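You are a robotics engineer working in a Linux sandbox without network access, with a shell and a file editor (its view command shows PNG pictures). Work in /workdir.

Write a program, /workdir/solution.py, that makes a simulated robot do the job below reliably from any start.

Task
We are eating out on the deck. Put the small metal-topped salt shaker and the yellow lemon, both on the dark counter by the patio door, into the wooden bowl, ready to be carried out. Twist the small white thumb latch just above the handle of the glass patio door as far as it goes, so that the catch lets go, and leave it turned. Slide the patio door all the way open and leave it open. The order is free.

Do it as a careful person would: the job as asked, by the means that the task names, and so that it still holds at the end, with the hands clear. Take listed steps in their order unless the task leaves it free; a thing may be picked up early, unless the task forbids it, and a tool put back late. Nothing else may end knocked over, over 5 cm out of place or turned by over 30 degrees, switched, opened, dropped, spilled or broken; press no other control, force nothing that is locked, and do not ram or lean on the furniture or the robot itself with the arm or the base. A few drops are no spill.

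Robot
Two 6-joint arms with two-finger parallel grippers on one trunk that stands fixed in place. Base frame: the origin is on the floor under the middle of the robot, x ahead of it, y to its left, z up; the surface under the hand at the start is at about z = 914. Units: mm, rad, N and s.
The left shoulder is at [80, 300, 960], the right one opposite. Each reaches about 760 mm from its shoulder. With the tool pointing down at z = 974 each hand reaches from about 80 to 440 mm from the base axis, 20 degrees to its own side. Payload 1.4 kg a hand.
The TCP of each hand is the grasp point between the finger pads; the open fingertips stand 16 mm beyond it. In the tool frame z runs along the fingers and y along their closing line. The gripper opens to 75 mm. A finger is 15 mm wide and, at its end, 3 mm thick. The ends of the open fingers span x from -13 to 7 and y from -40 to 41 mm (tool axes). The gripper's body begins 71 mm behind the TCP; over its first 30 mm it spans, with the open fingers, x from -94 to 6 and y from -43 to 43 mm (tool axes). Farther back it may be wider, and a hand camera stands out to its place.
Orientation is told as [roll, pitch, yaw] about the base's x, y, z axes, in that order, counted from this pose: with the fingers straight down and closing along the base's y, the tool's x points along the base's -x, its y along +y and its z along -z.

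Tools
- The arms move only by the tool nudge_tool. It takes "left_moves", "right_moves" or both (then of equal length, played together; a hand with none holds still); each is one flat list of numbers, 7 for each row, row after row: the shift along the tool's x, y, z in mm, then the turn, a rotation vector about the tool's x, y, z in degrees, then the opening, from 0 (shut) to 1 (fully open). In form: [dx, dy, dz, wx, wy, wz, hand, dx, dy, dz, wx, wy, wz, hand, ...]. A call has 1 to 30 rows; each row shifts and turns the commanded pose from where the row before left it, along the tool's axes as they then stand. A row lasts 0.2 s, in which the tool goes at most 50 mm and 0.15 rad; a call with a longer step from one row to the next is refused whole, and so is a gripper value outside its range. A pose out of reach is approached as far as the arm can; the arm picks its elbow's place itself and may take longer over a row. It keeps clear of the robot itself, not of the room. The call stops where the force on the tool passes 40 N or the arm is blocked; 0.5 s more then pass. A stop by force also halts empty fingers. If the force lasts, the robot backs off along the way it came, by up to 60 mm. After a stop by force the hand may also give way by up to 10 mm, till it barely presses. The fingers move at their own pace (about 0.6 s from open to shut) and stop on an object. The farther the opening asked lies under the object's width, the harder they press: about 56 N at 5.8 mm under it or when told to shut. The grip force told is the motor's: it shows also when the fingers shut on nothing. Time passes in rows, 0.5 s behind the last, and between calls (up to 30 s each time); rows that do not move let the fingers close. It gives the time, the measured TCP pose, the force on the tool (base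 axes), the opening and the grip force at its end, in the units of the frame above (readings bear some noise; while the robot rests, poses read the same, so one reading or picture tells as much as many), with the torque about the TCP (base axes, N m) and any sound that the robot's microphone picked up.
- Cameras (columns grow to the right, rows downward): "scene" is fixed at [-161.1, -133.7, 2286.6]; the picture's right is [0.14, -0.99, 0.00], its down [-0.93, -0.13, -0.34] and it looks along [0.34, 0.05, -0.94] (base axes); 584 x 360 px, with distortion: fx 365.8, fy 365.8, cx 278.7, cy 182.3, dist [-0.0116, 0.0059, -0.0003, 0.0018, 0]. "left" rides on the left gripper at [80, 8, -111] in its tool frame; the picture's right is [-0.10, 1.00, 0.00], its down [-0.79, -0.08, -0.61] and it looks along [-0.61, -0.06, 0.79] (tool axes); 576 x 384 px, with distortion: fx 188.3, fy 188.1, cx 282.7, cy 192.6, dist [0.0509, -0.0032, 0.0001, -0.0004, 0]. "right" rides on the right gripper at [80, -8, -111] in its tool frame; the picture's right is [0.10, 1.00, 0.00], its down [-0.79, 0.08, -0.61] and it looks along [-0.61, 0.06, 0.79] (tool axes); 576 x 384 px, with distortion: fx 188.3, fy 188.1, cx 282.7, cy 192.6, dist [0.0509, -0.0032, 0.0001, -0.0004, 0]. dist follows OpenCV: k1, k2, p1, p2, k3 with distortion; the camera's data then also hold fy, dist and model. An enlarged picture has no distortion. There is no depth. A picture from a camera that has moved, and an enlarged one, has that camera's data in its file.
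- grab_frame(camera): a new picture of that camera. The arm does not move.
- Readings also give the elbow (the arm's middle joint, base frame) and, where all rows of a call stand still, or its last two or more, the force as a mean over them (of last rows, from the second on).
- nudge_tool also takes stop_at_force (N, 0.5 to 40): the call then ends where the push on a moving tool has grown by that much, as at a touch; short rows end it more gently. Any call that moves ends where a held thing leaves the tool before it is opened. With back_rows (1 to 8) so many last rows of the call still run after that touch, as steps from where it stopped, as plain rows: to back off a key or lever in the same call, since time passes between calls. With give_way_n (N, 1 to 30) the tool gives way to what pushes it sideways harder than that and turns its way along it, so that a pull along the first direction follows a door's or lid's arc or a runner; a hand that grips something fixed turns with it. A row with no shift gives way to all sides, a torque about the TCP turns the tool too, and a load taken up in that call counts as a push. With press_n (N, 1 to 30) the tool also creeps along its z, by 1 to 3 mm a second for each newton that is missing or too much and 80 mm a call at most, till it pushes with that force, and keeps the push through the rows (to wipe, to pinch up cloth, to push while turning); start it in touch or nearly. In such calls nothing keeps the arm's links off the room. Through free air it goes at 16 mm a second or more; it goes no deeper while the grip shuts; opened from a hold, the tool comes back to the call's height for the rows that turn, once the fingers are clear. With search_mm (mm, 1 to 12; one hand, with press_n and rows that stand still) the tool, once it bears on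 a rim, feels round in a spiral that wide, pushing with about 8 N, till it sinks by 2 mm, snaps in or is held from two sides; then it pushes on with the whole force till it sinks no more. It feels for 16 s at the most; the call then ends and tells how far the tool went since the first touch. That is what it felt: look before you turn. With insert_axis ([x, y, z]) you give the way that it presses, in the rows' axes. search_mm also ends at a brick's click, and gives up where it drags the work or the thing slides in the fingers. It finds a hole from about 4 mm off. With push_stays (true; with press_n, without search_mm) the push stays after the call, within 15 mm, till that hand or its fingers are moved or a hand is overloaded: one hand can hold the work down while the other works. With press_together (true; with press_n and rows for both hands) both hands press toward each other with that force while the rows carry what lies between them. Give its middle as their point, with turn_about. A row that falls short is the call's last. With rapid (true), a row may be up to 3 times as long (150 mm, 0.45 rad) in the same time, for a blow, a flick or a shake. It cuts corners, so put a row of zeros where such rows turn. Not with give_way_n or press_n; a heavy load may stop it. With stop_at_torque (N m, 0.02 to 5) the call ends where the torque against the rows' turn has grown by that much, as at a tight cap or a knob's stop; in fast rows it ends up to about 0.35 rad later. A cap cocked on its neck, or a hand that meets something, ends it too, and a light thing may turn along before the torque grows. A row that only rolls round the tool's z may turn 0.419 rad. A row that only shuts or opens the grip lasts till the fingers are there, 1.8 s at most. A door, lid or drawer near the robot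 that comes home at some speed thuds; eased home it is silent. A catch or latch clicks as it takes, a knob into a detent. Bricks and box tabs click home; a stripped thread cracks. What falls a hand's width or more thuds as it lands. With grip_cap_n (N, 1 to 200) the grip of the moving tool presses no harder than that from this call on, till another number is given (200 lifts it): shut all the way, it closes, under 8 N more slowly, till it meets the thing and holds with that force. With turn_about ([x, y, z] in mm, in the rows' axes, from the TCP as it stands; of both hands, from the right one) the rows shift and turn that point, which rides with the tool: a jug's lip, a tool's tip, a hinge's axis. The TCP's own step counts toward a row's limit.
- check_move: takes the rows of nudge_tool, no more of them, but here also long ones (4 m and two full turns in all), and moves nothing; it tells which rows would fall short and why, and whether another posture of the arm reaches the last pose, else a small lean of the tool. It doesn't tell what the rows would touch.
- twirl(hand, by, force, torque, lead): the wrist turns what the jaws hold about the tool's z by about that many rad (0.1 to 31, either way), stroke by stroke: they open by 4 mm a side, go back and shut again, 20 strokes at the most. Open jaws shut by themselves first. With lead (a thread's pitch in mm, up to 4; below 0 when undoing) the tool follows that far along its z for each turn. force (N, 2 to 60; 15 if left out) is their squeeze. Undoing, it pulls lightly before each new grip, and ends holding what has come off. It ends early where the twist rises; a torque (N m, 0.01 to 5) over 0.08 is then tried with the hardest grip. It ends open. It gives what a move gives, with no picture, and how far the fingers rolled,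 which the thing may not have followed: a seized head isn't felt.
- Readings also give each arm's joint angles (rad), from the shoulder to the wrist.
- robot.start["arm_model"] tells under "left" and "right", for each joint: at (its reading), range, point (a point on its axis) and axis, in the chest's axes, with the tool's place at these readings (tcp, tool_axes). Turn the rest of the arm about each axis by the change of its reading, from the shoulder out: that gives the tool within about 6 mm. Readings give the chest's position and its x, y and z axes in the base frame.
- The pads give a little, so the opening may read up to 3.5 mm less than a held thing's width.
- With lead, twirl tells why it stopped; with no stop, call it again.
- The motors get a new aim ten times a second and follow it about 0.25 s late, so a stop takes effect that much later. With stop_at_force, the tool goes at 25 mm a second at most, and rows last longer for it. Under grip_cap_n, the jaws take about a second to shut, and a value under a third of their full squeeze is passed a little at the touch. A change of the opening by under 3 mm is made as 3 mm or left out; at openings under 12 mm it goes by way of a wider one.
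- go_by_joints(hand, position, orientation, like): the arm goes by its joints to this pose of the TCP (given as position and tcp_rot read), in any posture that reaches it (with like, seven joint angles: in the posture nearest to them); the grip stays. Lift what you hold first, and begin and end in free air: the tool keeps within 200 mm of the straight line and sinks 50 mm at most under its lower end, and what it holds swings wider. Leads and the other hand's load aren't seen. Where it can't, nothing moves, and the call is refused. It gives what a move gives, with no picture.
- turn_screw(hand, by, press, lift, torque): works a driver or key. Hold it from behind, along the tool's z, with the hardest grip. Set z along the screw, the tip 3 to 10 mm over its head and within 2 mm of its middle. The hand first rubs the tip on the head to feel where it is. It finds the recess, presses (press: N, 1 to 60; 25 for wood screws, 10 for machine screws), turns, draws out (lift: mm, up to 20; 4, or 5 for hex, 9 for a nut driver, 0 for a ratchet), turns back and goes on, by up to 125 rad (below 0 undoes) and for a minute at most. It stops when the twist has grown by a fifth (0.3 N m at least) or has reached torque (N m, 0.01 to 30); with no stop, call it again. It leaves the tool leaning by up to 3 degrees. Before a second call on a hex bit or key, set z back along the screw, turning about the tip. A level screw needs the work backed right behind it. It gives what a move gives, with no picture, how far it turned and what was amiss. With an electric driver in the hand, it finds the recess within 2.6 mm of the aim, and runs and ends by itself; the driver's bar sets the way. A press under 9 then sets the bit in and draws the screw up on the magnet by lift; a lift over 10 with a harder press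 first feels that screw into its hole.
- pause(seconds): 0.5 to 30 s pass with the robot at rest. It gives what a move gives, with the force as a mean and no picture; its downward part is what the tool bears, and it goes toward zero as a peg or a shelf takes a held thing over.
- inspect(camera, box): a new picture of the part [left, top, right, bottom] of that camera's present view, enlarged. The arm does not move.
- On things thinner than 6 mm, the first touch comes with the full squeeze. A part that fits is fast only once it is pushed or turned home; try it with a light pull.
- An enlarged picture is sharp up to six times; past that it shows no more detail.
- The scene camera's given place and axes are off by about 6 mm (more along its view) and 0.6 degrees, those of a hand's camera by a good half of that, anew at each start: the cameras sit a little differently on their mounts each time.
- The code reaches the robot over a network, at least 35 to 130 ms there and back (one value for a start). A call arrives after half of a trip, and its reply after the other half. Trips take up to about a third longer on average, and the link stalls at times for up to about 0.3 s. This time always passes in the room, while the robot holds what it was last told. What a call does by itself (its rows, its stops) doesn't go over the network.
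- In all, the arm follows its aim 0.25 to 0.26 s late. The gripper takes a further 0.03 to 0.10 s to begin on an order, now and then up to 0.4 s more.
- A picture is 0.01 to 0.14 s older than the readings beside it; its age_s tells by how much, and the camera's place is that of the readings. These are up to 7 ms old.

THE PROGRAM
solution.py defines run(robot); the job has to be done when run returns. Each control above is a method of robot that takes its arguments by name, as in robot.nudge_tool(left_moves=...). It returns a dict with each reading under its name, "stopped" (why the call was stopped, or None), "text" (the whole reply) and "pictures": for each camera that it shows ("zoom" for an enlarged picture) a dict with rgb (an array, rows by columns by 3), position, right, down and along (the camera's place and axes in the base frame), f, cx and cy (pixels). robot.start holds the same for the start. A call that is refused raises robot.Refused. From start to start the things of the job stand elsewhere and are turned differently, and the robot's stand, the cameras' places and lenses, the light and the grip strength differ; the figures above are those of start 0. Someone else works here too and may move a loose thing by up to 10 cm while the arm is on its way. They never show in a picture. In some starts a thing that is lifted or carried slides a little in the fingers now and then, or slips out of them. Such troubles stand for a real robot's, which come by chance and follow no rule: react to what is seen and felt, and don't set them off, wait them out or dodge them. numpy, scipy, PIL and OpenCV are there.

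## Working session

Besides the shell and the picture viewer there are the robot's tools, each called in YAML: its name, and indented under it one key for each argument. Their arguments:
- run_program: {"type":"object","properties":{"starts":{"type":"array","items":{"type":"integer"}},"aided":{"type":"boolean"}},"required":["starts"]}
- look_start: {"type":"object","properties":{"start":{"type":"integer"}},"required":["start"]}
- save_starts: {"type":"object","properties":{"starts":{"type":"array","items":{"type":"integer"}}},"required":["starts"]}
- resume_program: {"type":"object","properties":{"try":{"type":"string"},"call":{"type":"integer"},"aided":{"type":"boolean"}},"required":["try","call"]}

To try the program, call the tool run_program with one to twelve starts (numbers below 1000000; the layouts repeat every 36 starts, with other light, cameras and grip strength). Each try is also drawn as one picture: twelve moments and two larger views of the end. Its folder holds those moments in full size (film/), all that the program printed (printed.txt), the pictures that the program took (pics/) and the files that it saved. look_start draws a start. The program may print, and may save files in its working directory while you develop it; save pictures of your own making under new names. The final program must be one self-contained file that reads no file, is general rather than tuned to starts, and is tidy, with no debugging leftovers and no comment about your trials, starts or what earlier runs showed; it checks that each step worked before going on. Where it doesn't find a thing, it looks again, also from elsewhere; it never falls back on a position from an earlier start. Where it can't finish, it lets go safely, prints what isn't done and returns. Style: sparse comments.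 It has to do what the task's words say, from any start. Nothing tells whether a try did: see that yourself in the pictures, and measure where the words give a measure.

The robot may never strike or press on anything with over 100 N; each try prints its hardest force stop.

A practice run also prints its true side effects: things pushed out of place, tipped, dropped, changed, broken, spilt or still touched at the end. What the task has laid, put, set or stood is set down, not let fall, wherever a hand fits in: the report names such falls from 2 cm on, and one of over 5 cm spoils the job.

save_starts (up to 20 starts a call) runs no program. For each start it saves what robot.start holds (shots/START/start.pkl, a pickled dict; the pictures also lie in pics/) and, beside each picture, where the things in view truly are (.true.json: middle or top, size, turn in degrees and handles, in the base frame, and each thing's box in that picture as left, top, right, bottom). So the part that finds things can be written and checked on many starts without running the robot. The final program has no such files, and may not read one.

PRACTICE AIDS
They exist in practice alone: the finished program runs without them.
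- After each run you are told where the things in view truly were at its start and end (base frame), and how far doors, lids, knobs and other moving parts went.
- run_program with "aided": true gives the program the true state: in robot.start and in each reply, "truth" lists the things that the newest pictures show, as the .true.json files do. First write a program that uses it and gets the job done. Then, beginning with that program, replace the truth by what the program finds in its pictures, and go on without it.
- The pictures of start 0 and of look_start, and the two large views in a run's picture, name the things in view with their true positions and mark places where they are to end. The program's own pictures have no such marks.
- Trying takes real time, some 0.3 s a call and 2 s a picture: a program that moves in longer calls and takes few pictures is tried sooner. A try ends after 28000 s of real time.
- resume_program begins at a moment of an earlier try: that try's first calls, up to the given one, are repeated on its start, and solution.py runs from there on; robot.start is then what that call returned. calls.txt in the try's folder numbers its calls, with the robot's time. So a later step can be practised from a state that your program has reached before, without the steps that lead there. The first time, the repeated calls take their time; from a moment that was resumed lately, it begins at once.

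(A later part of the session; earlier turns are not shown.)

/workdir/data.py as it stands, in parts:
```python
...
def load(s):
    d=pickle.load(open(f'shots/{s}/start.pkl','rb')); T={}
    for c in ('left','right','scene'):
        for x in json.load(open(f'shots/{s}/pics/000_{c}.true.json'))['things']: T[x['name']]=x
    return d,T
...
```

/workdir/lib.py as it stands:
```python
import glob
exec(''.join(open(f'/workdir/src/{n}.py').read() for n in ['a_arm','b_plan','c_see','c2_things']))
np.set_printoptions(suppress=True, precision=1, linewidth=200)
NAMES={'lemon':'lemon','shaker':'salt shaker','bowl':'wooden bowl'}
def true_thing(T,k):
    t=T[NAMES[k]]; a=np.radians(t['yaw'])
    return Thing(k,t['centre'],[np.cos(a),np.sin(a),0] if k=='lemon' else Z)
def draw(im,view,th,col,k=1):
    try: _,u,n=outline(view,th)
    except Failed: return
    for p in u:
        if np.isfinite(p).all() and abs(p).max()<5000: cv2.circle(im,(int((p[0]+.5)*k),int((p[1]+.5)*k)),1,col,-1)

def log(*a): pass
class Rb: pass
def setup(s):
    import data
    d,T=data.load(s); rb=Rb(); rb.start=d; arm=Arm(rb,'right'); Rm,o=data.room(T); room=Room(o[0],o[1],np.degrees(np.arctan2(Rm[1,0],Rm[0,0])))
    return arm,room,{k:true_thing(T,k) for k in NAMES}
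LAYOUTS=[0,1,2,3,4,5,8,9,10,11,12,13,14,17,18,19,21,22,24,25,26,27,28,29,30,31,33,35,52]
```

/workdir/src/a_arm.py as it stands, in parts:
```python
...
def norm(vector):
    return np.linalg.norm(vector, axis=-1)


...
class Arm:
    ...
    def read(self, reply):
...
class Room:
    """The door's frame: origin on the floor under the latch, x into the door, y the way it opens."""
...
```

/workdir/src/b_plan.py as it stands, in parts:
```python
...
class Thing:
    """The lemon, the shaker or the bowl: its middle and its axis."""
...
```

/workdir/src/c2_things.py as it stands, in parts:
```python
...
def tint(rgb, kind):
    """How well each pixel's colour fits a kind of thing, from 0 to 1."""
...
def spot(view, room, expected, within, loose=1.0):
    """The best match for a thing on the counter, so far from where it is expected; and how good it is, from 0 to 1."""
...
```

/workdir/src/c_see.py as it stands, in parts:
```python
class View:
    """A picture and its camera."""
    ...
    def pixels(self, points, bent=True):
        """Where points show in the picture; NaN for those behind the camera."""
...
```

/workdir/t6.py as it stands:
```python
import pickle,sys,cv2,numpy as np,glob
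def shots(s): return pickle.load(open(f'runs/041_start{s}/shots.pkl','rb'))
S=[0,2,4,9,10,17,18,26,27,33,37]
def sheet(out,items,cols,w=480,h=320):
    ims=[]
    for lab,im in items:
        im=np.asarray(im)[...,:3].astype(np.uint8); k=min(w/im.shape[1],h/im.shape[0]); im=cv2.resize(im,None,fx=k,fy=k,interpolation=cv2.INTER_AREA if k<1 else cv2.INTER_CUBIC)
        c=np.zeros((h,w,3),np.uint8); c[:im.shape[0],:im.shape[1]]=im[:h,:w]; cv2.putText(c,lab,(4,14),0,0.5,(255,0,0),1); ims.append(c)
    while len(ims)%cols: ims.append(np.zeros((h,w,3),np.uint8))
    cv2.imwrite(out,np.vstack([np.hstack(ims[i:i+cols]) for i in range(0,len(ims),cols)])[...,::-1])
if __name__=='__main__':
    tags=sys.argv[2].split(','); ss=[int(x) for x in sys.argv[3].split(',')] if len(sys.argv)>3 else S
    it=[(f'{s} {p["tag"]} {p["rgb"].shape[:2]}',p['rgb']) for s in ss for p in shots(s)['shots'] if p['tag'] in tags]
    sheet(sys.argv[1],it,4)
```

run_program:
  starts: [0,2,21,37]

```text
start 0: the program ran to its end; ended at 77 s after 60 calls; force stops 0; side effects: patio door was not taken as far as it goes; picture: runs/042_start0/film.png
truly, at the start (base frame, mm): salt shaker middle [359.0, -577.0, 958.0], turned -38.0 degrees; wooden bowl middle [131.0, -691.0, 970.0], turned 84.0 degrees; lemon middle [406.0, -753.0, 942.0], turned -28.0 degrees; patio door latch middle [621.0, -102.0, 1132.0], turned to -0.0 degrees (shut 0.0, open 50.0); patio door middle [648.0, 297.0, 993.0], slid to 0.0 (shut 0.0, open 740.0); tumbler middle [300.0, -818.0, 960.0], turned -90.0 degrees; top counter drawer middle [203.0, -827.0, 802.0], slid to 0.0 (shut 0.0, open 400.0)
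truly, at the end (base frame, mm): salt shaker middle [113.0, -713.0, 976.0], turned -148.0 degrees; wooden bowl middle [131.0, -691.0, 970.0], turned 84.0 degrees; lemon middle [147.0, -674.0, 951.0], turned -79.0 degrees; patio door latch middle [621.0, -102.0, 1132.0], turned to -0.0 degrees (shut 0.0, open 50.0); patio door middle [648.0, 297.0, 993.0], slid to 0.0 (shut 0.0, open 740.0); tumbler middle [300.0, -818.0, 960.0], turned -90.0 degrees; top counter drawer middle [203.0, -827.0, 802.0], slid to 0.0 (shut 0.0, open 400.0)
truly, parts that move: patio door latch turns from 0 (shut) to 50 (open) degrees: -0 at the start, -0 to -0 on the way, -0 at the end; patio door slides from 0 (shut) to 740 (open) mm: 0 at the start, 0 to 0 on the way, 0 at the end; top counter drawer slides from 0 (shut) to 400 (open) mm: 0 at the start, 0 to 0 on the way, 0 at the end; fan wall switch turns from -6 (shut) to 6 (open) degrees: 6 at the start, 6 to 6 on the way, 6 at the end; counter light switch turns from -6 (shut) to 6 (open) degrees: 6 at the start, 6 to 6 on the way, 6 at the end; middle counter drawer slides from 0 (shut) to 400 (open) mm: 0 at the start, 0 to 0 on the way, 0 at the end
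t 76.7 stops 0

start 2: the program ran to its end; ended at 74 s after 62 calls; force stops 0; side effects: patio door was not taken as far as it goes; picture: runs/042_start2/film.png
truly, at the start (base frame, mm): salt shaker middle [431.0, -607.0, 958.0], turned -53.0 degrees; wooden bowl middle [187.0, -656.0, 970.0], turned 88.0 degrees; lemon middle [476.0, -781.0, 942.0], turned 85.0 degrees; patio door latch middle [721.0, -152.0, 1132.0], turned to -0.0 degrees (shut 0.0, open 50.0); patio door middle [748.0, 247.0, 993.0], slid to 0.0 (shut 0.0, open 740.0)
truly, at the end (base frame, mm): salt shaker middle [200.0, -649.0, 966.0], turned -11.0 degrees; wooden bowl middle [177.0, -652.0, 970.0], turned 92.0 degrees; lemon middle [153.0, -653.0, 950.0], turned 99.0 degrees; patio door latch middle [721.0, -152.0, 1132.0], turned to -0.0 degrees (shut 0.0, open 50.0); patio door middle [748.0, 247.0, 993.0], slid to 0.0 (shut 0.0, open 740.0); tumbler middle [370.0, -900.0, 960.0], turned -90.0 degrees; top counter drawer middle [303.0, -877.0, 802.0], slid to 0.0 (shut 0.0, open 400.0)
truly, parts that move: patio door latch turns from 0 (shut) to 50 (open) degrees: -0 at the start, -0 to -0 on the way, -0 at the end; patio door slides from 0 (shut) to 740 (open) mm: 0 at the start, 0 to 0 on the way, 0 at the end; top counter drawer slides from 0 (shut) to 400 (open) mm: 0 at the start, 0 to 0 on the way, 0 at the end; fan wall switch turns from -6 (shut) to 6 (open) degrees: 6 at the start, 6 to 6 on the way, 6 at the end; counter light switch turns from -6 (shut) to 6 (open) degrees: 6 at the start, 6 to 6 on the way, 6 at the end; middle counter drawer slides from 0 (shut) to 400 (open) mm: 0 at the start, 0 to 0 on the way, 0 at the end
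t 73.5 stops 0

start 21: the program crashed; ended at 193 s after 145 calls; force stops 0; side effects: patio door was not taken as far as it goes; picture: runs/042_start21/film.png
truly, at the start (base frame, mm): salt shaker middle [360.0, -679.0, 958.0], turned 16.0 degrees; wooden bowl middle [212.0, -696.0, 970.0], turned 170.0 degrees; lemon middle [417.0, -794.0, 942.0], turned -35.0 degrees; patio door latch middle [671.0, -152.0, 1132.0], turned to -0.0 degrees (shut 0.0, open 50.0); patio door middle [698.0, 247.0, 993.0], slid to 0.0 (shut 0.0, open 740.0); top counter drawer middle [253.0, -877.0, 802.0], slid to 0.0 (shut 0.0, open 400.0)
truly, at the end (base frame, mm): salt shaker middle [360.0, -679.0, 958.0], turned 16.0 degrees; wooden bowl middle [212.0, -696.0, 970.0], turned 170.0 degrees; lemon middle [417.0, -794.0, 942.0], turned -35.0 degrees; patio door latch middle [671.0, -152.0, 1132.0], turned to -0.0 degrees (shut 0.0, open 50.0); patio door middle [698.0, 247.0, 993.0], slid to 0.0 (shut 0.0, open 740.0); tumbler middle [350.0, -949.0, 960.0], turned -90.0 degrees; counter light switch middle [633.0, -893.0, 1092.0], turned to 6.0 degrees (shut -6.0, open 6.0); top counter drawer middle [253.0, -877.0, 802.0], slid to 0.0 (shut 0.0, open 400.0); cookbook middle [455.0, -816.0, 1468.0], turned -91.0 degrees; cookbook middle [455.0, -814.0, 1493.0], turned -89.0 degrees
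truly, parts that move: patio door latch turns from 0 (shut) to 50 (open) degrees: -0 at the start, -0 to -0 on the way, -0 at the end; patio door slides from 0 (shut) to 740 (open) mm: 0 at the start, 0 to 0 on the way, 0 at the end; top counter drawer slides from 0 (shut) to 400 (open) mm: 0 at the start, 0 to 0 on the way, 0 at the end; fan wall switch turns from -6 (shut) to 6 (open) degrees: 6 at the start, 6 to 6 on the way, 6 at the end; counter light switch turns from -6 (shut) to 6 (open) degrees: 6 at the start, 6 to 6 on the way, 6 at the end
Trying again: the shaker has moved.
Trying again: the shaker has moved.
Trying again: the shaker has moved.
Trying again: the shaker has moved.
Trying again: the shaker has moved.
Trying again: the shaker has moved.
Trying again: the shaker has moved.
Trying again: the shaker has moved.
Trying again: the shaker has moved.
Trying again: the shaker has moved.
Trying again: the shaker has moved.
Trying again: the shaker has moved.
t 192.9 stops 0
Traceback (most recent call last):
  File "solution.py", line 941, in run
    try: job(robot)
         ~~~^^^^^^^
  File "solution.py", line 950, in job
    Counter(robot, right, room).fill_bowl()
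    ~~~~~~~~~~~~~~~~~~~~~~~~~~~~~~~~~~~~~^^
  File "solution.py", line 764, in fill_bowl
    raise Failed('the bowl could not be filled')
<run_path>.Failed: the bowl could not be filled

start 37: the program ran to its end; ended at 86 s after 67 calls; force stops 0; side effects: patio door was not taken as far as it goes; picture: runs/042_start37/film.png
truly, at the start (base frame, mm): salt shaker middle [353.0, -574.0, 958.0], turned 8.0 degrees; wooden bowl middle [189.0, -690.0, 970.0], turned 169.0 degrees; lemon middle [394.0, -708.0, 942.0], turned 116.0 degrees; patio door latch middle [671.0, -102.0, 1132.0], turned to -0.0 degrees (shut 0.0, open 50.0); patio door middle [698.0, 297.0, 993.0], slid to 0.0 (shut 0.0, open 740.0); tumbler middle [310.0, -850.0, 960.0], turned -90.0 degrees
truly, at the end (base frame, mm): salt shaker middle [200.0, -680.0, 966.0], turned 42.0 degrees; wooden bowl middle [178.0, -688.0, 970.0], turned 173.0 degrees; lemon middle [151.0, -688.0, 950.0], turned 94.0 degrees; patio door latch middle [671.0, -102.0, 1132.0], turned to -0.0 degrees (shut 0.0, open 50.0); patio door middle [698.0, 297.0, 993.0], slid to 0.0 (shut 0.0, open 740.0); tumbler middle [310.0, -850.0, 960.0], turned -90.0 degrees
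truly, parts that move: patio door latch turns from 0 (shut) to 50 (open) degrees: -0 at the start, -0 to -0 on the way, -0 at the end; patio door slides from 0 (shut) to 740 (open) mm: 0 at the start, 0 to 0 on the way, 0 at the end; fan wall switch turns from -6 (shut) to 6 (open) degrees: 6 at the start, 6 to 6 on the way, 6 at the end; counter light switch turns from -6 (shut) to 6 (open) degrees: 6 at the start, 6 to 6 on the way, 6 at the end
t 86.2 stops 0
```

```bash
cd /workdir; cat runs/042_start0/log.txt; head -40 runs/042_start21/log.txt; cat > sh.py <<'E'
import sys,pickle
from t6 import sheet
d=pickle.load(open(f'runs/{sys.argv[1]}/shots.pkl','rb'))
idx=eval(sys.argv[2]) if len(sys.argv)>2 else range(min(len(d),16))
sheet(sys.argv[3] if len(sys.argv)>3 else 'v/a.png',[(d[i]['tag'],d[i]['rgb']) for i in idx if i<len(d)],4,420,280)
E
python3 sh.py 042_start0
```

```text
    0 room [612.3 -92.    0. ] 0.039999999999999813 0.7172787
    8 pic 0 zoom
    8 overlook 10 [('bowl', array([ 131., -686.,  971.]), array([0., 0., 1.]), np.float64(1.0)), ('lemon', array([ 404., -748.,  943.]), array([-0.8,  0.5,  0. ]), np.float64(0.99)), ('shaker', array([ 356., -573.,  958.]), array([0., 0., 1.]), np.float64(0.92))]
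   11 pic 1 right
   11 glance bowl [ 133.8 -687.   975.3] [0. 0. 1.] 1.00 [ 2.9 -0.8  4.5]
   11    also lemon [ 392.7 -737.6  947.6] 1.00 [-14.6  11.4  -0.6]
   11    also shaker [ 343.3 -568.7  963.5] 0.54 [-15.1   4.8  -0.3]
   11 in bowl lemon 0
   11 in bowl shaker 0
   13 pic 2 right
   13 glance lemon [ 402.2 -744.3  952.8] [-0.8  0.5  0. ] 0.99 [ 9.6 -6.7  5.2]
   13    also bowl [ 137.5 -686.2  980.7] 0.33 [3.8 0.8 0.9]
   13    also shaker [ 352.2 -574.4  968.1] 0.22 [-6.2 -0.9 -0.3]
   13 plan lemon [ 397.  -739.5  956.8] 3.1
   15 pic 3 right
   15 glance lemon [ 408.1 -751.   947.7] [-0.8  0.5  0. ] 0.98 [ 5.9 -6.7 -5.1]
   15    also bowl [ 133.8 -687.   974.7] 0.00 [0. 0. 0.]
   15    also shaker [ 358.4 -573.5  963.2] 0.00 [0. 0. 0.]
   15 plan lemon [ 402.6 -745.9  950.6] 3.5
   16   settle [ 3.5  2.4 10. ] [  5. -18.   4.  -6.  -3.  -5.] [ -2. -26.   7.   2.   2.  -1.]
   17   settle [-3.7 -0.4 -8. ] [ 2.  6. -5. -8. -1. -3.] [-2. 23. -9. -2.  3.  3.]
   18   settle [-2.5 -0.3 -4. ] [ -0.  18. -12.  -2.   2.  -2.] [-2. 12. -7.  5.  3.  1.]
   19   settle [-0.4  0.2  0.6] [ -1.  17. -10.  -2.   2.  -1.] [-0. -2.  2.  0.  1.  1.]
   19 pic 4 right
   19 glance lemon [ 410.7 -753.4  944.8] [ 0.8 -0.5  0. ] 0.99 [ 2.6 -2.4 -2.9]
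   19    also bowl [ 133.8 -687.   971.8] 0.00 [0. 0. 0.]
   19    also shaker [ 342.9 -664.7  961.8] 0.19 [-15.5 -91.2   1.5]
   20   settle [-3.1 -1.  -2.6] [ -1.  16.   7. -14.   2.   2.] [ -0.  -1.  17. -13.   0.   3.]
   21   settle [2.6 0.8 2.4] [-1. 15. -7. -3.  3.  5.] [ -0.  -1. -14.  11.   0.   3.]
   21 pic 5 right
   24 gripped 53.0 [-6.8 -0.6  4.4] [-1.3  0.   1.7]
   28 pic 6 right
   28 glance bowl [ 133.  -687.5  974.8] [0. 0. 1.] 0.88 [-0.7 -0.6  3. ]
   28    also shaker [ 344.3 -570.1  962.6] 0.60 [-14.1   3.4  -0.7]
   28 in bowl shaker 0
   28 load 0.95 [-6.5  1.9 17.7] 53.0
   32   settle [-0.7  0.4 -3.5] [ -0.  11. -10.  -6.   8.   6.] [-0.  6.  8. -4.  0.  0.]
   32   settle [-1.1 -1.2 -0.6] [ 5. 10. -7. -8.  7.  4.] [ 5. -1.  3. -1. -1. -2.]
   34   settle [ 0.5 -0.1  7.3] [  4. -15.  -0. -12.   7.   3.] [ -0. -25.   7.  -4.  -1.  -2.]
   35   settle [-0.2  0.4 -0.6] [  5. -15.   2. -12.   4.   5.] [ 1. -0.  2. -0. -3.  2.]
   36   settle [ 0.5  0.4 -0.7] [  3. -13.  -0. -12.   6.   3.] [-2.  3. -2. -0.  2. -2.]
   37   settle [-0.7 -0.  -1. ] [  3. -11.  -0. -11.   6.   4.] [1. 2. 0. 1. 0. 0.]
   37 pic 7 right
   37 down [-0.3 -0.4 -0.8] [ 0.6 -5.1  2.5] 53.0
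   43 pic 8 right
   43 glance bowl [ 134.2 -687.   975. ] [0. 0. 1.] 1.00 [1.2 0.6 0.2]
   43    also shaker [ 344.1 -568.5  963.3] 0.54 [-14.4   5.   -0.2]
   43    also lemon [ 158.2 -693.5  946.6] 0.55 [ 9.8 -2.8 -1.4]
   43 in bowl shaker 0
   43 in bowl lemon 2383
   43    lies [ 23.   -0.1 -17.8] [ 1.  -0.3  0. ] 0.50
   45 pic 9 right
   45 glance shaker [ 360.4 -577.3  955.5] [0. 0. 1.] 0.74 [ 2.  -3.7 -8. ]
   45    also bowl [ 137.6 -705.6  968.9] 0.58 [  3.4 -18.7   1.9]
   45 plan shaker [ 357.8 -574.9  964.7] 0.0
   47 pic 10 right
   47 glance shaker [ 362.8 -578.4  952.3] [0. 0. 1.] 0.70 [ 2.4 -1.1 -3.2]
   47    also bowl [ 134.4 -711.7  964.4] 0.41 [  0.2 -24.7   0.6]
   47 plan shaker [ 360.2 -576.   961.5] 0.0
   48   settle [1.2 0.8 0.7] [ -5.  11.   3. -10.  -4.  -6.] [-1. -4.  3. -7.  0. -3.]
   49   settle [-0.9 -0.5 -0.4] [ -3.   9.   9. -14.  -3.  -8.] [ 2. -2.  6. -4.  0. -2.]
   49 pic 11 right
   49 glance shaker [ 366.7 -581.8  946.6] [0. 0. 1.] 0.68 [ 3.9 -3.4 -5.7]
   49    also bowl [ 134.2 -687.   958.1] 0.00 [0. 0. 0.]
   51   settle [ 0.  -1.2 -0.2] [ 1. 13.  4. -9. -3. -8.] [ 4.  4. -5.  6.  0.  0.]
   51 pic 12 right
   54 gripped 38.2 [-1.3  2.   7.8] [-1.8  2.   0.3]
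   59 pic 13 right
   59 glance bowl [ 133.8 -687.4  974.6] [0. 0. 1.] 0.89 [-0.4 -0.4 16.5]
   59 in bowl lemon 2321
   59    lies [ 23.3  -0.5 -17.7] [ 1.  -0.3  0. ] 0.50
   59 load 0.69 [  2.9  -0.5 -13.2] 38.2
   63   settle [-3.3  2.1 -2.2] [ 2.  8. -9. -1. -4.  7.] [-0.  5.  2.  9.  6. -0.]
   64   settle [-0.8 -0.   0.7] [  3.   8. -11.   1.  -2.   5.] [ 2.  0. -2.  2.  2. -2.]
   65   settle [-0.8 -0.1 -1.5] [ 3. 10. -7. -3.  1.  0.] [-1.  1.  4. -4.  3. -4.]
   66   settle [2.6 0.3 5.6] [ 4. -5. -7. -0.  0.  3.] [  2. -15.  -1.   3.  -1.   3.]
   68   settle [-5.2  3.8  0.7] [10. -8.  2. 12.  9.  2.] [ 5. -3. 10. 12.  8. -1.]
   69   settle [-12.7   7.6  -5.1] [17. 10. 12. 42. 30.  1.] [ 7. 18. 10. 30. 21. -1.]
   69 pic 14 right
   69 down [-3.5 -9.8  9.8] [-1.  -4.2  3.6] 38.1
   77 pic 15 right
   77 glance bowl [ 133.1 -687.2  975.4] [0. 0. 1.] 1.00 [-0.7  0.2  0.7]
   77    also shaker [ 117.2 -728.9  962.7] 0.44 [ -8.  -13.6  -1.2]
   77 in bowl lemon 2179
   77    lies [ 13.2  18.7 -19.7] [-0.2  1.   0. ] 0.46
   77 in bowl shaker 578
   77    lies [-16.7 -26.2  -1.8] [0. 0. 1.] 0.39
    0 room [ 679.8 -134.8    0. ] -0.716 0.71268934
    8 pic 0 zoom
    8 overlook 10 [('bowl', array([ 212., -685.,  971.]), array([0., 0., 1.]), np.float64(0.99)), ('lemon', array([ 420., -785.,  943.]), array([-0.8,  0.6,  0. ]), np.float64(0.98)), ('shaker', array([ 361., -668.,  958.]), array([0., 0., 1.]), np.float64(0.77))]
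   11 pic 1 right
   11 glance bowl [ 222.  -684.4  968.6] [0. 0. 1.] 1.00 [ 9.5  0.5 -2.7]
   11    also lemon [ 446.3 -790.4  937.5] 0.95 [16.3 -5.7 -4.1]
   11    also shaker [ 372.6 -665.3  958.1] 0.66 [1.9 2.6 0.9]
   11 in bowl lemon 0
   11 in bowl shaker 0
   13 pic 2 right
   13 glance lemon [ 421.1 -775.1  946.5] [-0.8  0.6  0. ] 0.98 [-25.2  15.3   8.9]
   13    also bowl [ 217.4 -683.2  971. ] 0.47 [-4.6  1.2 -2.4]
   13    also shaker [ 361.2 -664.7  961.7] 0.52 [-9.5  3.2 -0.3]
   14 pic 3 right
   14 glance shaker [ 365.4 -664.1  956.1] [0. 0. 1.] 0.74 [-5.3  3.8 -5.9]
   14    also bowl [ 220.7 -691.7  960.5] 0.97 [-1.3 -7.3 -7.2]
   14    also lemon [ 421.  -770.1  944.7] 0.99 [-0.1  5.   4.1]
   14 plan shaker [ 361.7 -664.   965.5] 0.2
   17 pic 4 right
   17 glance shaker [ 380.9 -676.3  948.1] [0. 0. 1.] 0.40 [ 15.6 -12.2  -8. ]
   17 TROUBLE the shaker has moved
   23 pic 5 zoom
   23 overlook 10 [('bowl', array([ 212., -685.,  971.]), array([0., 0., 1.]), np.float64(0.99)), ('lemon', array([ 420., -785.,  943.]), array([-0.8,  0.6,  0. ]), np.float64(0.98)), ('shaker', array([ 361., -668.,  958.]), array([0., 0., 1.]), np.float64(0.77))]
   27 pic 6 right
   27 glance bowl [ 222.1 -683.5  968.6] [0. 0. 1.] 1.00 [ 9.6  1.4 -2.7]
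   27    also lemon [ 449.8 -792.2  936.3] 0.94 [19.7 -8.4 -5.2]
   27    also shaker [ 372.2 -664.1  958. ] 0.65 [1.4 3.  1. ]
   27 in bowl lemon 0
   27 in bowl shaker 0
   29 pic 7 right
   29 glance lemon [ 420.6 -775.1  947.1] [ 0.8 -0.6  0. ] 0.98 [-29.2  17.1  10.8]
   29    also bowl [ 217.1 -683.1  971.7] 0.44 [-5.   0.4 -2.3]
   29    also shaker [ 360.9 -664.7  962.2] 0.51 [-9.9  2.4 -0.3]
   30 pic 8 right
   30 glance shaker [ 365.  -662.5  956.8] [0. 0. 1.] 0.74 [-5.8  4.6 -5.8]
   30    also bowl [ 220.7 -690.   960.3] 1.00 [-1.4 -6.4 -8. ]
   30    also lemon [ 420.7 -768.5  944.9] 0.99 [0.1 6.7 3.6]
   30 plan shaker [ 361.4 -662.4  966.2] 0.2
   33 pic 9 right
   33 glance shaker [ 381.9 -676.4  947.8] [0. 0. 1.] 0.43 [ 16.9 -13.9  -9. ]
```

View /workdir/v/a.png

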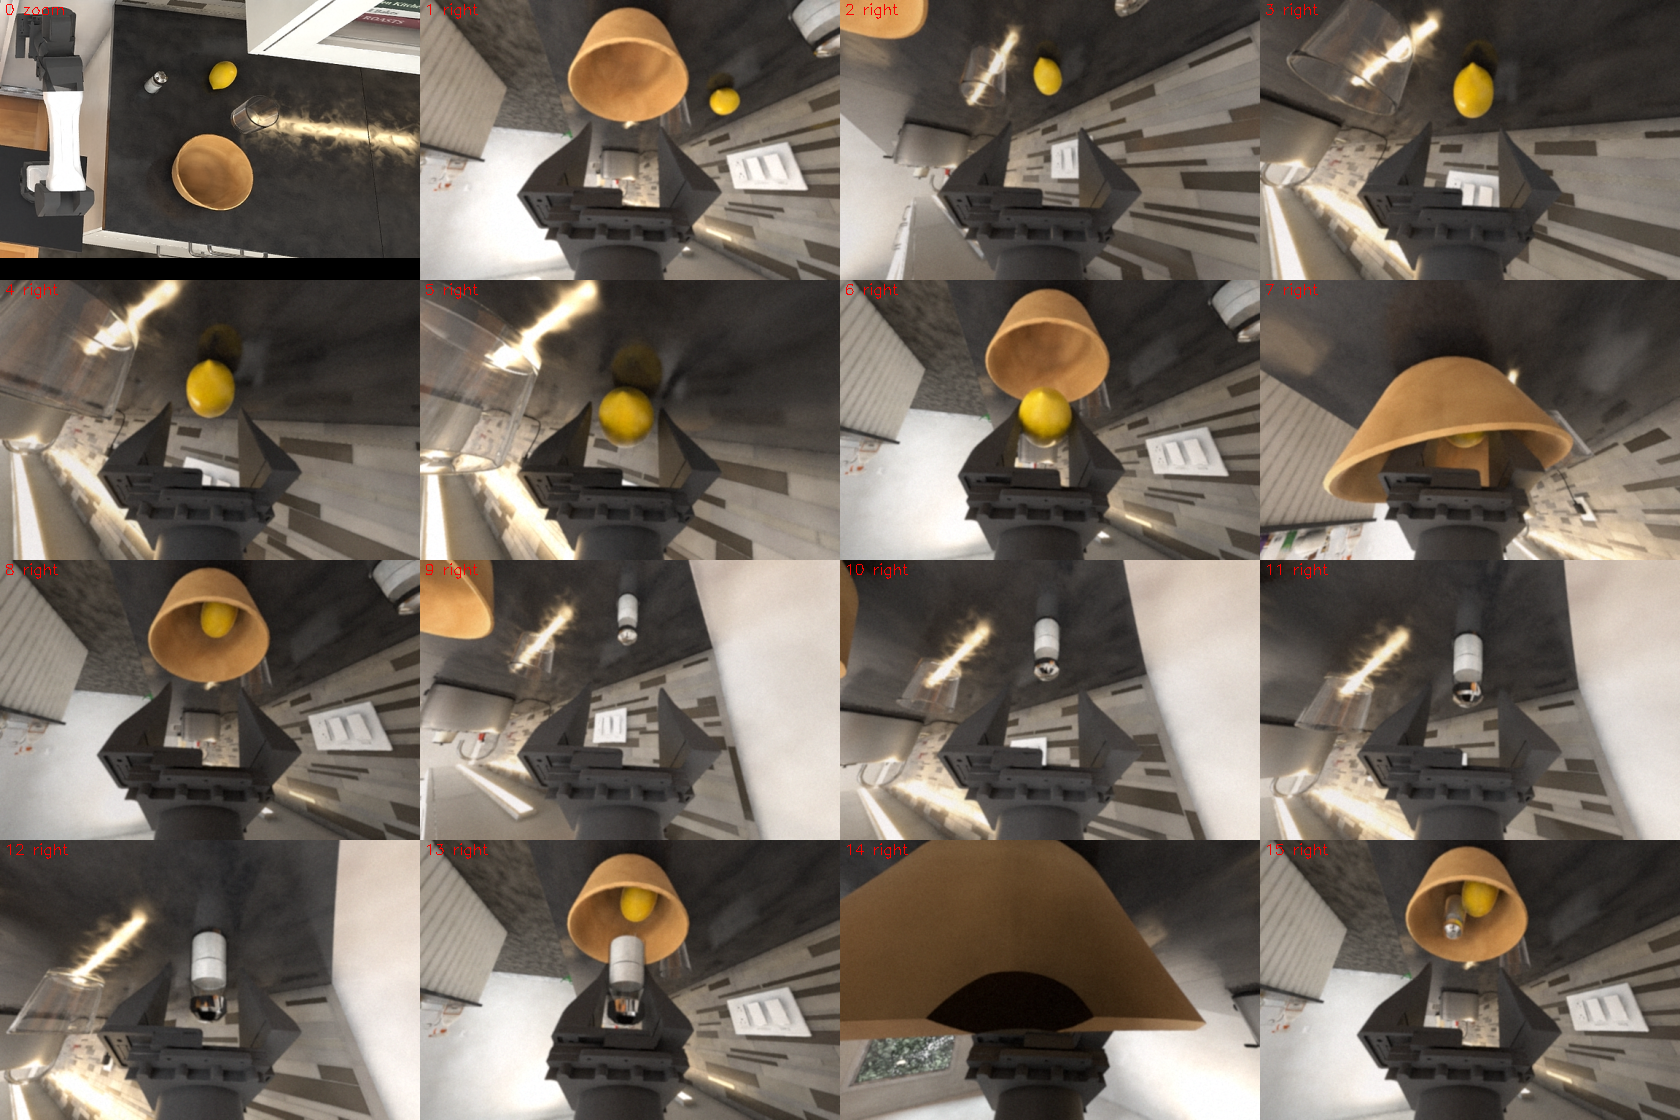

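```bash
cd /workdir; cat > t12.py <<'E'
from lib import *
import pickle,re,sys
from t6 import sheet
def cases(run):
    d=pickle.load(open(f'runs/{run}/shots.pkl','rb')); L=open(f'runs/{run}/log.txt').read().split('\n')
    o=[float(x) for x in re.findall(r'-?\d+\.?\d*(?:e-?\d+)?',L[0])[1:5]]; room=Room(o[0],o[1],o[3]); out=[]
    for l in L:
        w=l.split()
        if len(w)>2 and w[1]=='pic': i=int(w[2])
        if len(w)>2 and w[1]=='glance':
            v=[float(x) for x in re.findall(r'-?\d+\.?\d*',l[l.index('['):])]
            out.append((i,d[i],room,Thing(w[2],np.array(v[:3])-v[7:10],np.array(v[3:6])/norm(np.array(v[3:6])))))
    return out,d
if __name__=='__main__':
  it=[]
  for run,idx in [('042_start0',[2,3,4,9,10,11]),('042_start21',[3,4]),('042_start2',[2,3,4,9,10,11]),('042_start37',[3,4,10,11])]:
    for i,p,room,old in cases(run)[0]:
        if i not in idx: continue
        v=View(p); th,sc=spot(v,room,old,60,loose=40); K=4
        print(run,i,th.kind,th.middle,f'{sc:.2f} d{norm(th.middle-v.position):.0f}')
        im=cv2.resize(p['rgb'],None,fx=K,fy=K,interpolation=cv2.INTER_CUBIC); draw(im,v,th,(255,0,0),K); u=(v.pixels(th.middle)*K).astype(int)
        it.append((f'{run[9:]} {i}',im[max(u[1]-240,0):u[1]+240,max(u[0]-160,0):u[0]+160]))
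  sheet('v/a.png',it,6,320,480)
E
python3 t12.py
```

```text
042_start0 2 lemon [ 402.2 -744.3  952.8] 0.99 d322
042_start0 3 lemon [ 408.1 -751.1  947.7] 0.98 d210
042_start0 4 lemon [ 410.7 -753.4  944.8] 0.99 d171
042_start0 9 shaker [ 360.4 -577.3  955.5] 0.74 d283
042_start0 10 shaker [ 362.8 -578.4  952.3] 0.70 d207
042_start0 11 shaker [ 366.7 -581.8  946.6] 0.68 d176
042_start21 3 shaker [ 365.4 -664.1  956.1] 0.74 d283
042_start21 4 shaker [ 380.9 -676.3  948.1] 0.40 d217
042_start2 2 lemon [ 475.3 -781.2  945.1] 1.00 d347
042_start2 3 lemon [ 478.9 -779.3  946.4] 0.98 d187
042_start2 4 lemon [ 479.2 -787.7  950. ] 0.93 d170
042_start2 9 shaker [ 429.  -608.2  961.9] 0.82 d296
042_start2 10 shaker [ 431.5 -605.7  960.5] 0.73 d203
042_start2 11 shaker [ 431.4 -607.1  960.2] 0.79 d171
042_start37 3 bowl [ 173.2 -687.8  980.5] 0.94 d259
042_start37 4 lemon [ 380.6 -712.1  947.6] 1.00 d316
042_start37 10 bowl [ 171.8 -688.6  981. ] 0.96 d256
042_start37 11 shaker [ 342.9 -584.6  958.7] 0.77 d285
```

View /workdir/v/a.png

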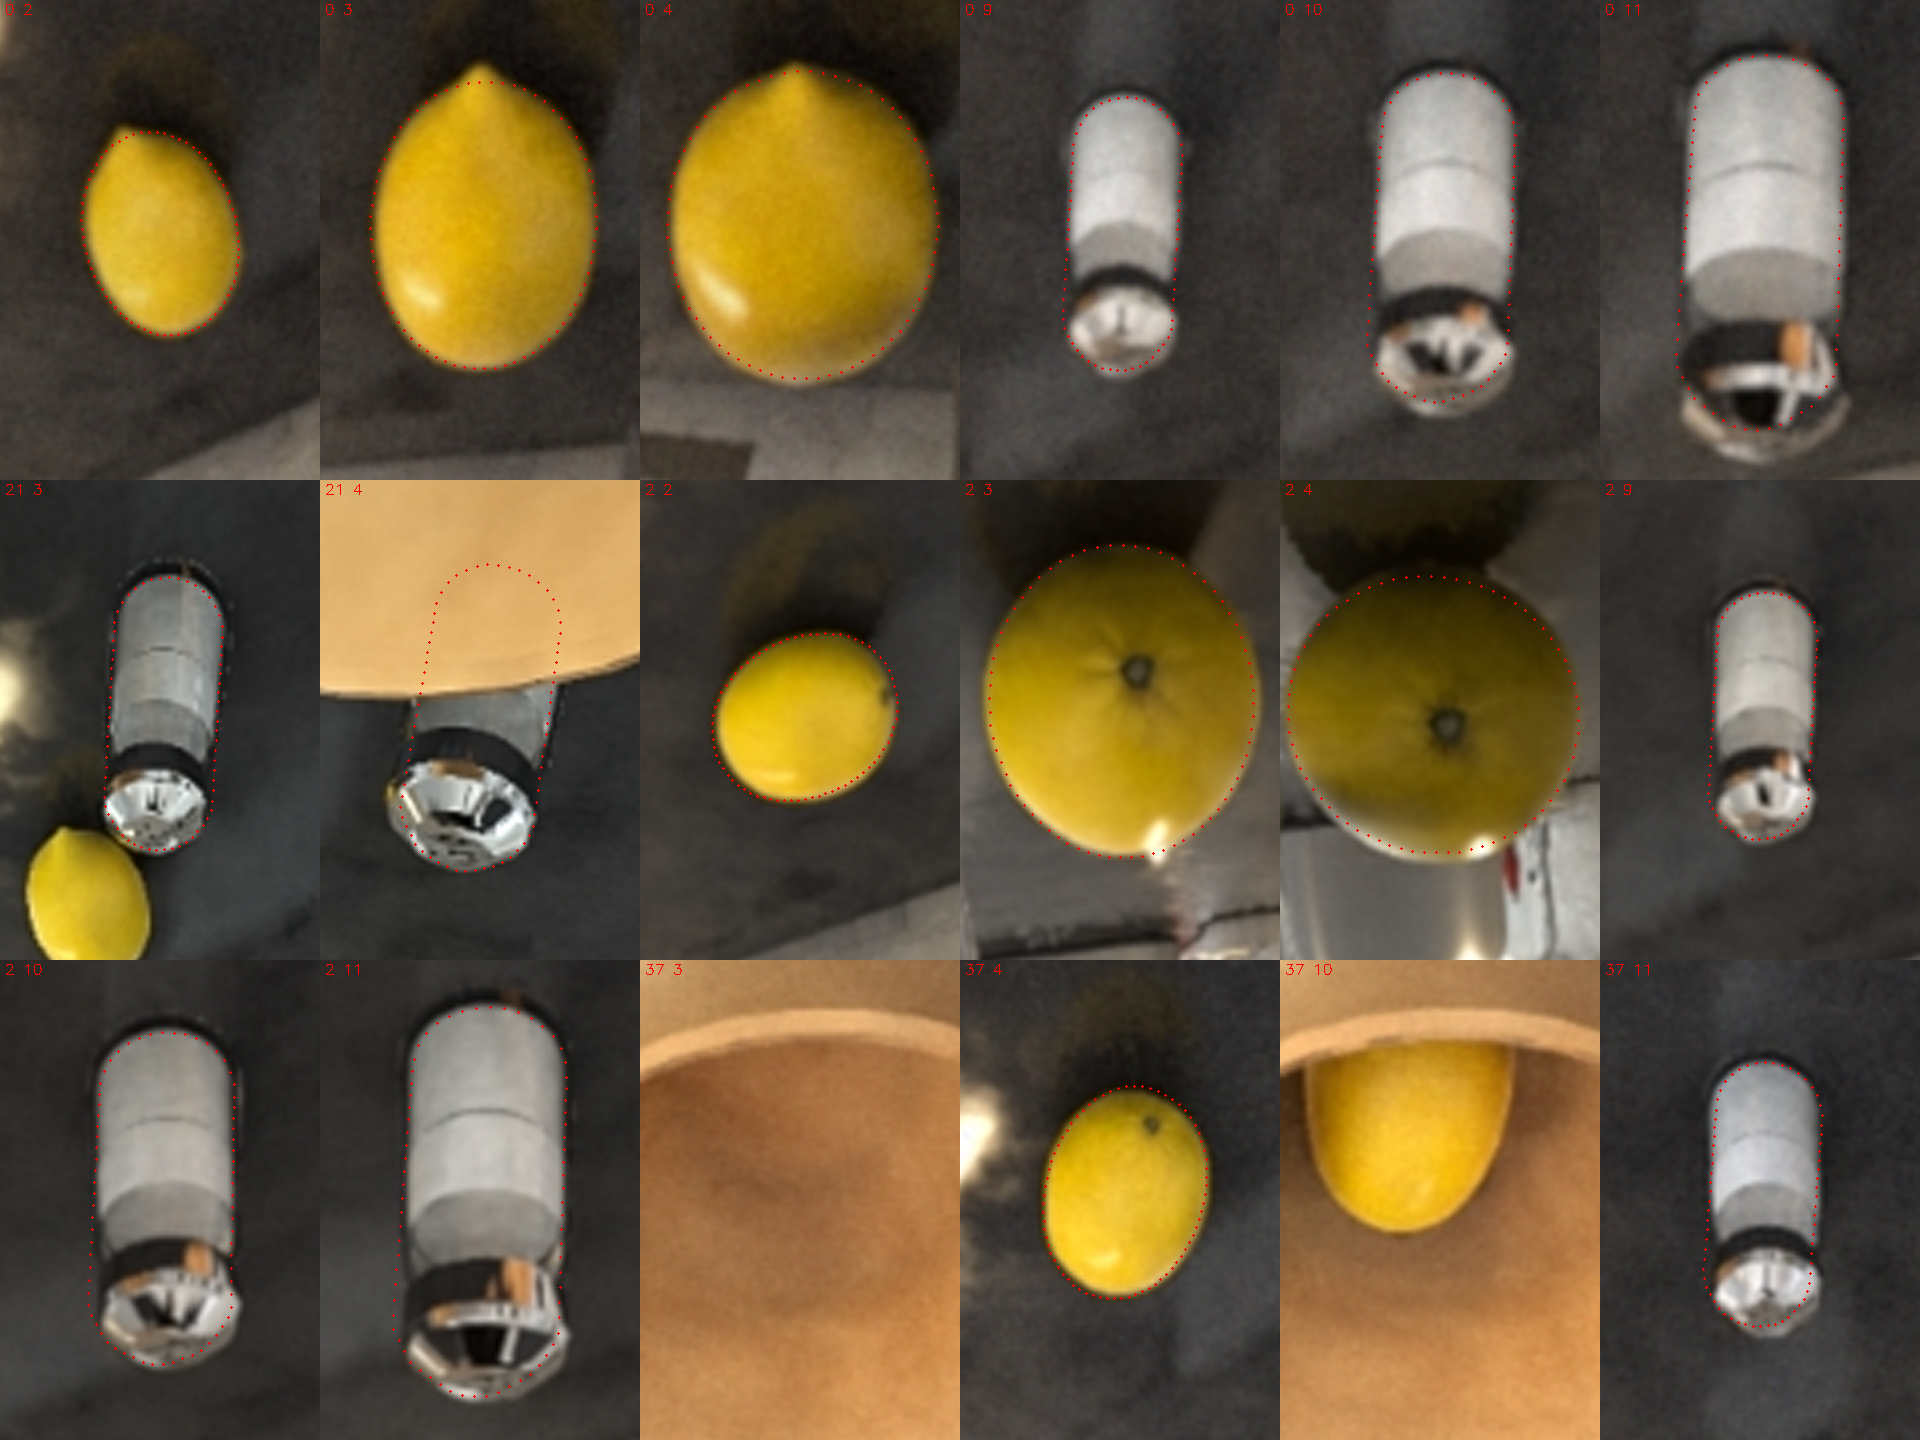

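```bash
cd /workdir; cat > t13.py <<'E'
from t12 import *
it=[]
for run in ['042_start0','042_start2','042_start37']:
    cs,d=cases(run)
    for i,p,room,old in [c for c in cs if c[3].kind=='bowl'][-3:]:
        v=View(p); K=3; u=v.pixels(old.middle).astype(int); box=np.s_[0:200,max(u[0]-110,0):u[0]+110]
        rgb=v.rgb[box]; it.append((f'{run[9:]} {i}',rgb))
        if p is d[-1]:
            r,g,b=np.moveaxis(rgb,-1,0)
            it.append(('sat',np.repeat(np.clip((0.6-(r-b)/(r+10))/0.3,0,1)[...,None]*255,3,-1)))
            it.append(('bowl',np.repeat(tint(rgb,'bowl')[...,None]*255,3,-1)))
sheet('v/a.png',it,5,385,350)
E
python3 t13.py; grep -A8 "settle" runs/042_start2/log.txt | grep -v also | tail -32;  grep -v also runs/042_start37/log.txt | tail -22
```

```text
   40 glance bowl [ 185.2 -653.8  973.6] [0. 0. 1.] 1.00 [ 1.7  1.2 -2.8]
   40 in bowl shaker 0
   40 in bowl lemon 2466
--
   45   settle [-2.2  0.4 -2.4] [  6.   2.  19. -16.  -4.  -0.] [-0. -2. 14. -8. -2. -0.]
   46   settle [2.2 1.4 4.7] [ 1. -0.  5. -3.  2. -0.] [ -4.  -2. -14.  13.   5.  -0.]
   47   settle [2.7 2.1 3.7] [-3. -2. -7.  2.  2. -0.] [ -4.  -2. -11.   5.   0.  -0.]
   48   settle [-4.1 -0.2 -3.1] [-3. -4. 12. -4.  0. -0.] [ 1. -2. 19. -6. -2. -0.]
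   48 pic 11 right
   48 glance shaker [ 431.4 -607.1  960.2] [0. 0. 1.] 0.79 [-0.2 -1.4 -0.3]
   49   settle [-1.8  0.5 -5.5] [-3. 11.  8. -6. -0. -0.] [-0. 15. -4. -2. -0. -0.]
   50   settle [1.5 0.1 2.5] [-3.  6.  4. -3. -3. -1.] [-0. -5. -4.  3. -2. -0.]
   50 pic 12 right
   53 gripped 37.4 [-1.   0.3  5.4] [-3.5  3.7  0.2]
   57 pic 13 right
   57 glance bowl [ 183.2 -655.1  976.6] [0. 0. 1.] 0.89 [-2.1 -1.3  4.9]
   57 in bowl lemon 2281
   57    lies [-15.7  12.8 -19.1] [ 0.3 -1.   0. ] 0.48
   57 load 0.67 [-2.6  5.1 16.1] 37.4
   61   settle [-2.4  0.  -4.8] [ -3.  -1.  16. -23.   9.  -5.] [  1.  -3.  28. -21.  -1.   4.]
   62   settle [ 1.8 -1.   3.2] [ -2.  -4.   7. -17.   8.   1.] [ 1. -3. -9.  7. -1.  7.]
   63   settle [-1.3 -1.6 -0.9] [ 0.  1.  5. -8.  2.  3.] [ 2.  5. -2.  9. -7.  2.]
   64   settle [-1.2  0.8  7.1] [ -8. -12.  -2.   2.  -5.  -8.] [ -8. -13.  -7.   9.  -6. -11.]
   66   settle [-7.4 -4.2  0.1] [-15. -12.   7.  22. -17.  -7.] [ -7.   0.   9.  20. -12.   0.]
   67   settle [-3.5  0.8 -1. ] [-13.  -3.   0.  30. -36.  -4.] [  2.   9.  -6.   8. -19.   3.]
   67 pic 14 right
   67 down [2.6 0.5 0.6] [ 0.8  3.4 -1.5] 37.4
   74 pic 15 right
   74 glance bowl [ 174.4 -650.7  976.4] [0. 0. 1.] 0.98 [-8.7  4.4 -0.2]
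   74 in bowl lemon 2852
   74    lies [-13.9  -5.7 -14. ] [ 1.  -0.1  0. ] 0.53
   74 in bowl shaker 675
   58   settle [ 0.4 -0.5  0.6] [ 4. 15.  2. -3. -7.  4.] [  2.   6. -10.  12.  -1.   1.]
   58 pic 14 right
   63 gripped 37.6 [0.7 0.1 7.1] [-1.3  3.3 -0.2]
   67 pic 15 right
   67 glance bowl [ 171.7 -691.   981. ] [0. 0. 1.] 0.79 [-16.4  22.2  -8.3]
   67 in bowl lemon 3262
   67    lies [-17.3  11.  -21.9] [ 0.2 -1.   0. ] 0.70
   67 load 0.71 [-0.4 -0.8 20.6] 36.4
   72   settle [-1.5 -0.2 -5.1] [  7.   3.  10. -23.   2.   6.] [ 5. 10.  4. -4. -4.  4.]
   73   settle [ 1.  -1.1  2.9] [  7.  -0.   6. -16.   3.   3.] [-0. -4. -4.  7.  1. -3.]
   75   settle [-1.  -0.4 -0.4] [ 5.  7. -1. -7.  4.  4.] [-2.  7. -7.  9.  1.  1.]
   76   settle [ 0.1 -1.   6.7] [ -0. -19.  13. -13.  -2.   3.] [ -5. -25.  14.  -6.  -6.  -1.]
   78   settle [-12.8   2.9  -2.2] [ -9.  -4.  17.  -7. -40.  -1.] [ -8.  15.   4.   6. -38.  -4.]
   79   settle [-2.6 -2.3 -3.4] [ -7.   7.  16.   3. -42.   5.] [ 1. 11. -1. 10. -3.  6.]
   79 pic 16 right
   79 down [-0.  -2.3  2.3] [2.3 0.  0.1] 36.4
   86 pic 17 right
   86 glance bowl [ 161.7 -686.9  981.4] [0. 0. 1.] 0.96 [-10.    4.1   0.4]
   86 in bowl lemon 2434
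   86    lies [-31.   -4.1 -21.9] [ 0.1 -1.   0. ] 0.56
   86 in bowl shaker 828
   86    lies [15.5 13.6 -1.3] [0. 0. 1.] 0.37
```

View /workdir/v/a.png

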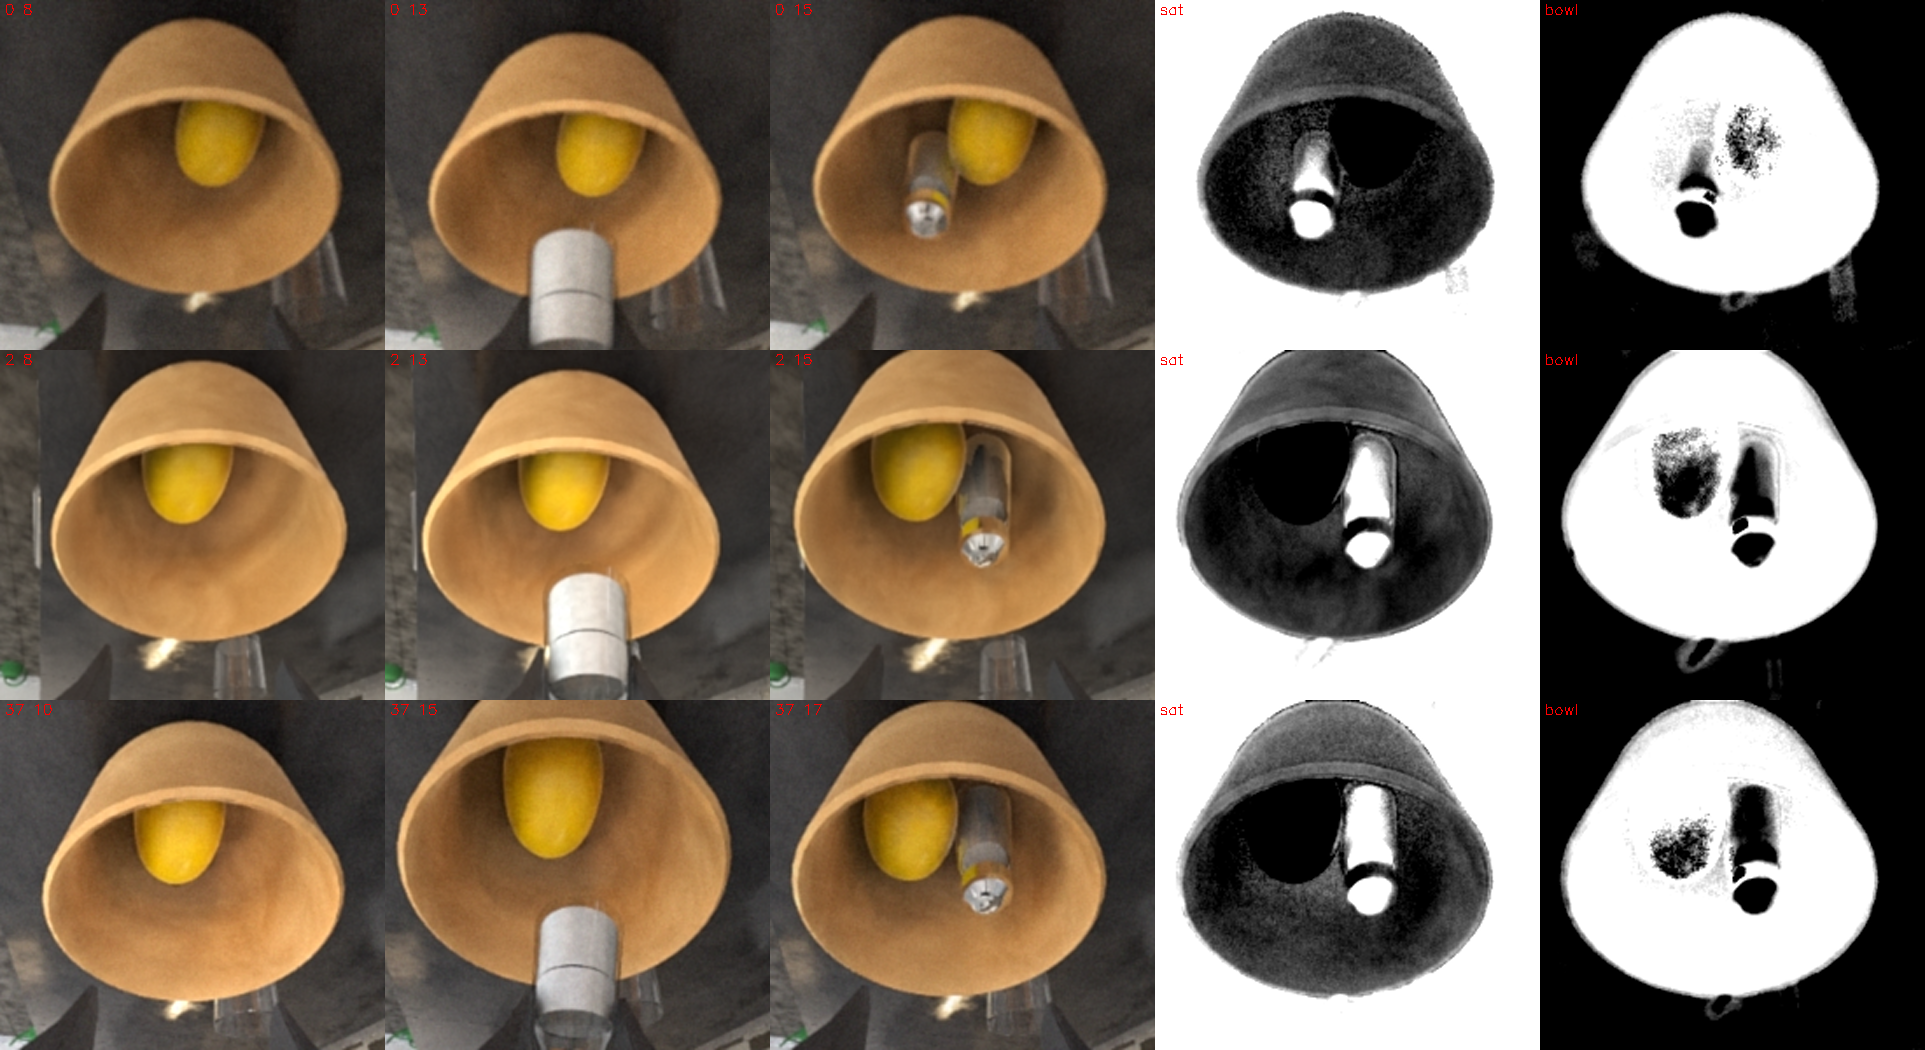

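```bash
cd /workdir; cat > t14.py <<'E'
from lib import *
from t6 import shots,sheet,S
import time
def ridge(rgb):
    g=np.log(rgb.mean(-1)+20)
    return abs(cv2.GaussianBlur(g,(0,0),0.7)-cv2.medianBlur(cv2.GaussianBlur(g,(0,0),0.7),5))
def ridge2(rgb):
    g=cv2.GaussianBlur(np.log(rgb.mean(-1)+20),(0,0),0.6); k=np.ones((5,5),np.uint8)
    return cv2.morphologyEx(g,cv2.MORPH_CLOSE,k)-cv2.morphologyEx(g,cv2.MORPH_OPEN,k)
it=[]
for s in [0,2,9,17,27,33,37,26]:
    d=shots(s); p=[p for p in d['shots'] if p['tag']=='counter'][0]; v=View(p); t=p['truth']['tumbler']; u=v.pixels(np.array(t['centre'])).astype(int)
    box=np.s_[max(u[1]-80,0):u[1]+80,u[0]-80:u[0]+80]
    it+=[(str(s),v.rgb[box]),('',np.repeat(np.clip(ridge2(v.rgb)[box]*900,0,255)[...,None],3,-1))]
sheet('v/a.png',it,4,400,400)
E
python3 t14.py
```

```text
Traceback (most recent call last):
  File "/workdir/t14.py", line 12, in <module>
    d=shots(s); p=[p for p in d['shots'] if p['tag']=='counter'][0]; v=View(p); t=p['truth']['tumbler']; u=v.pixels(np.array(t['centre'])).astype(int)
                                                                                  ~~~~~~~~~~^^^^^^^^^^^
KeyError: 'tumbler'
```

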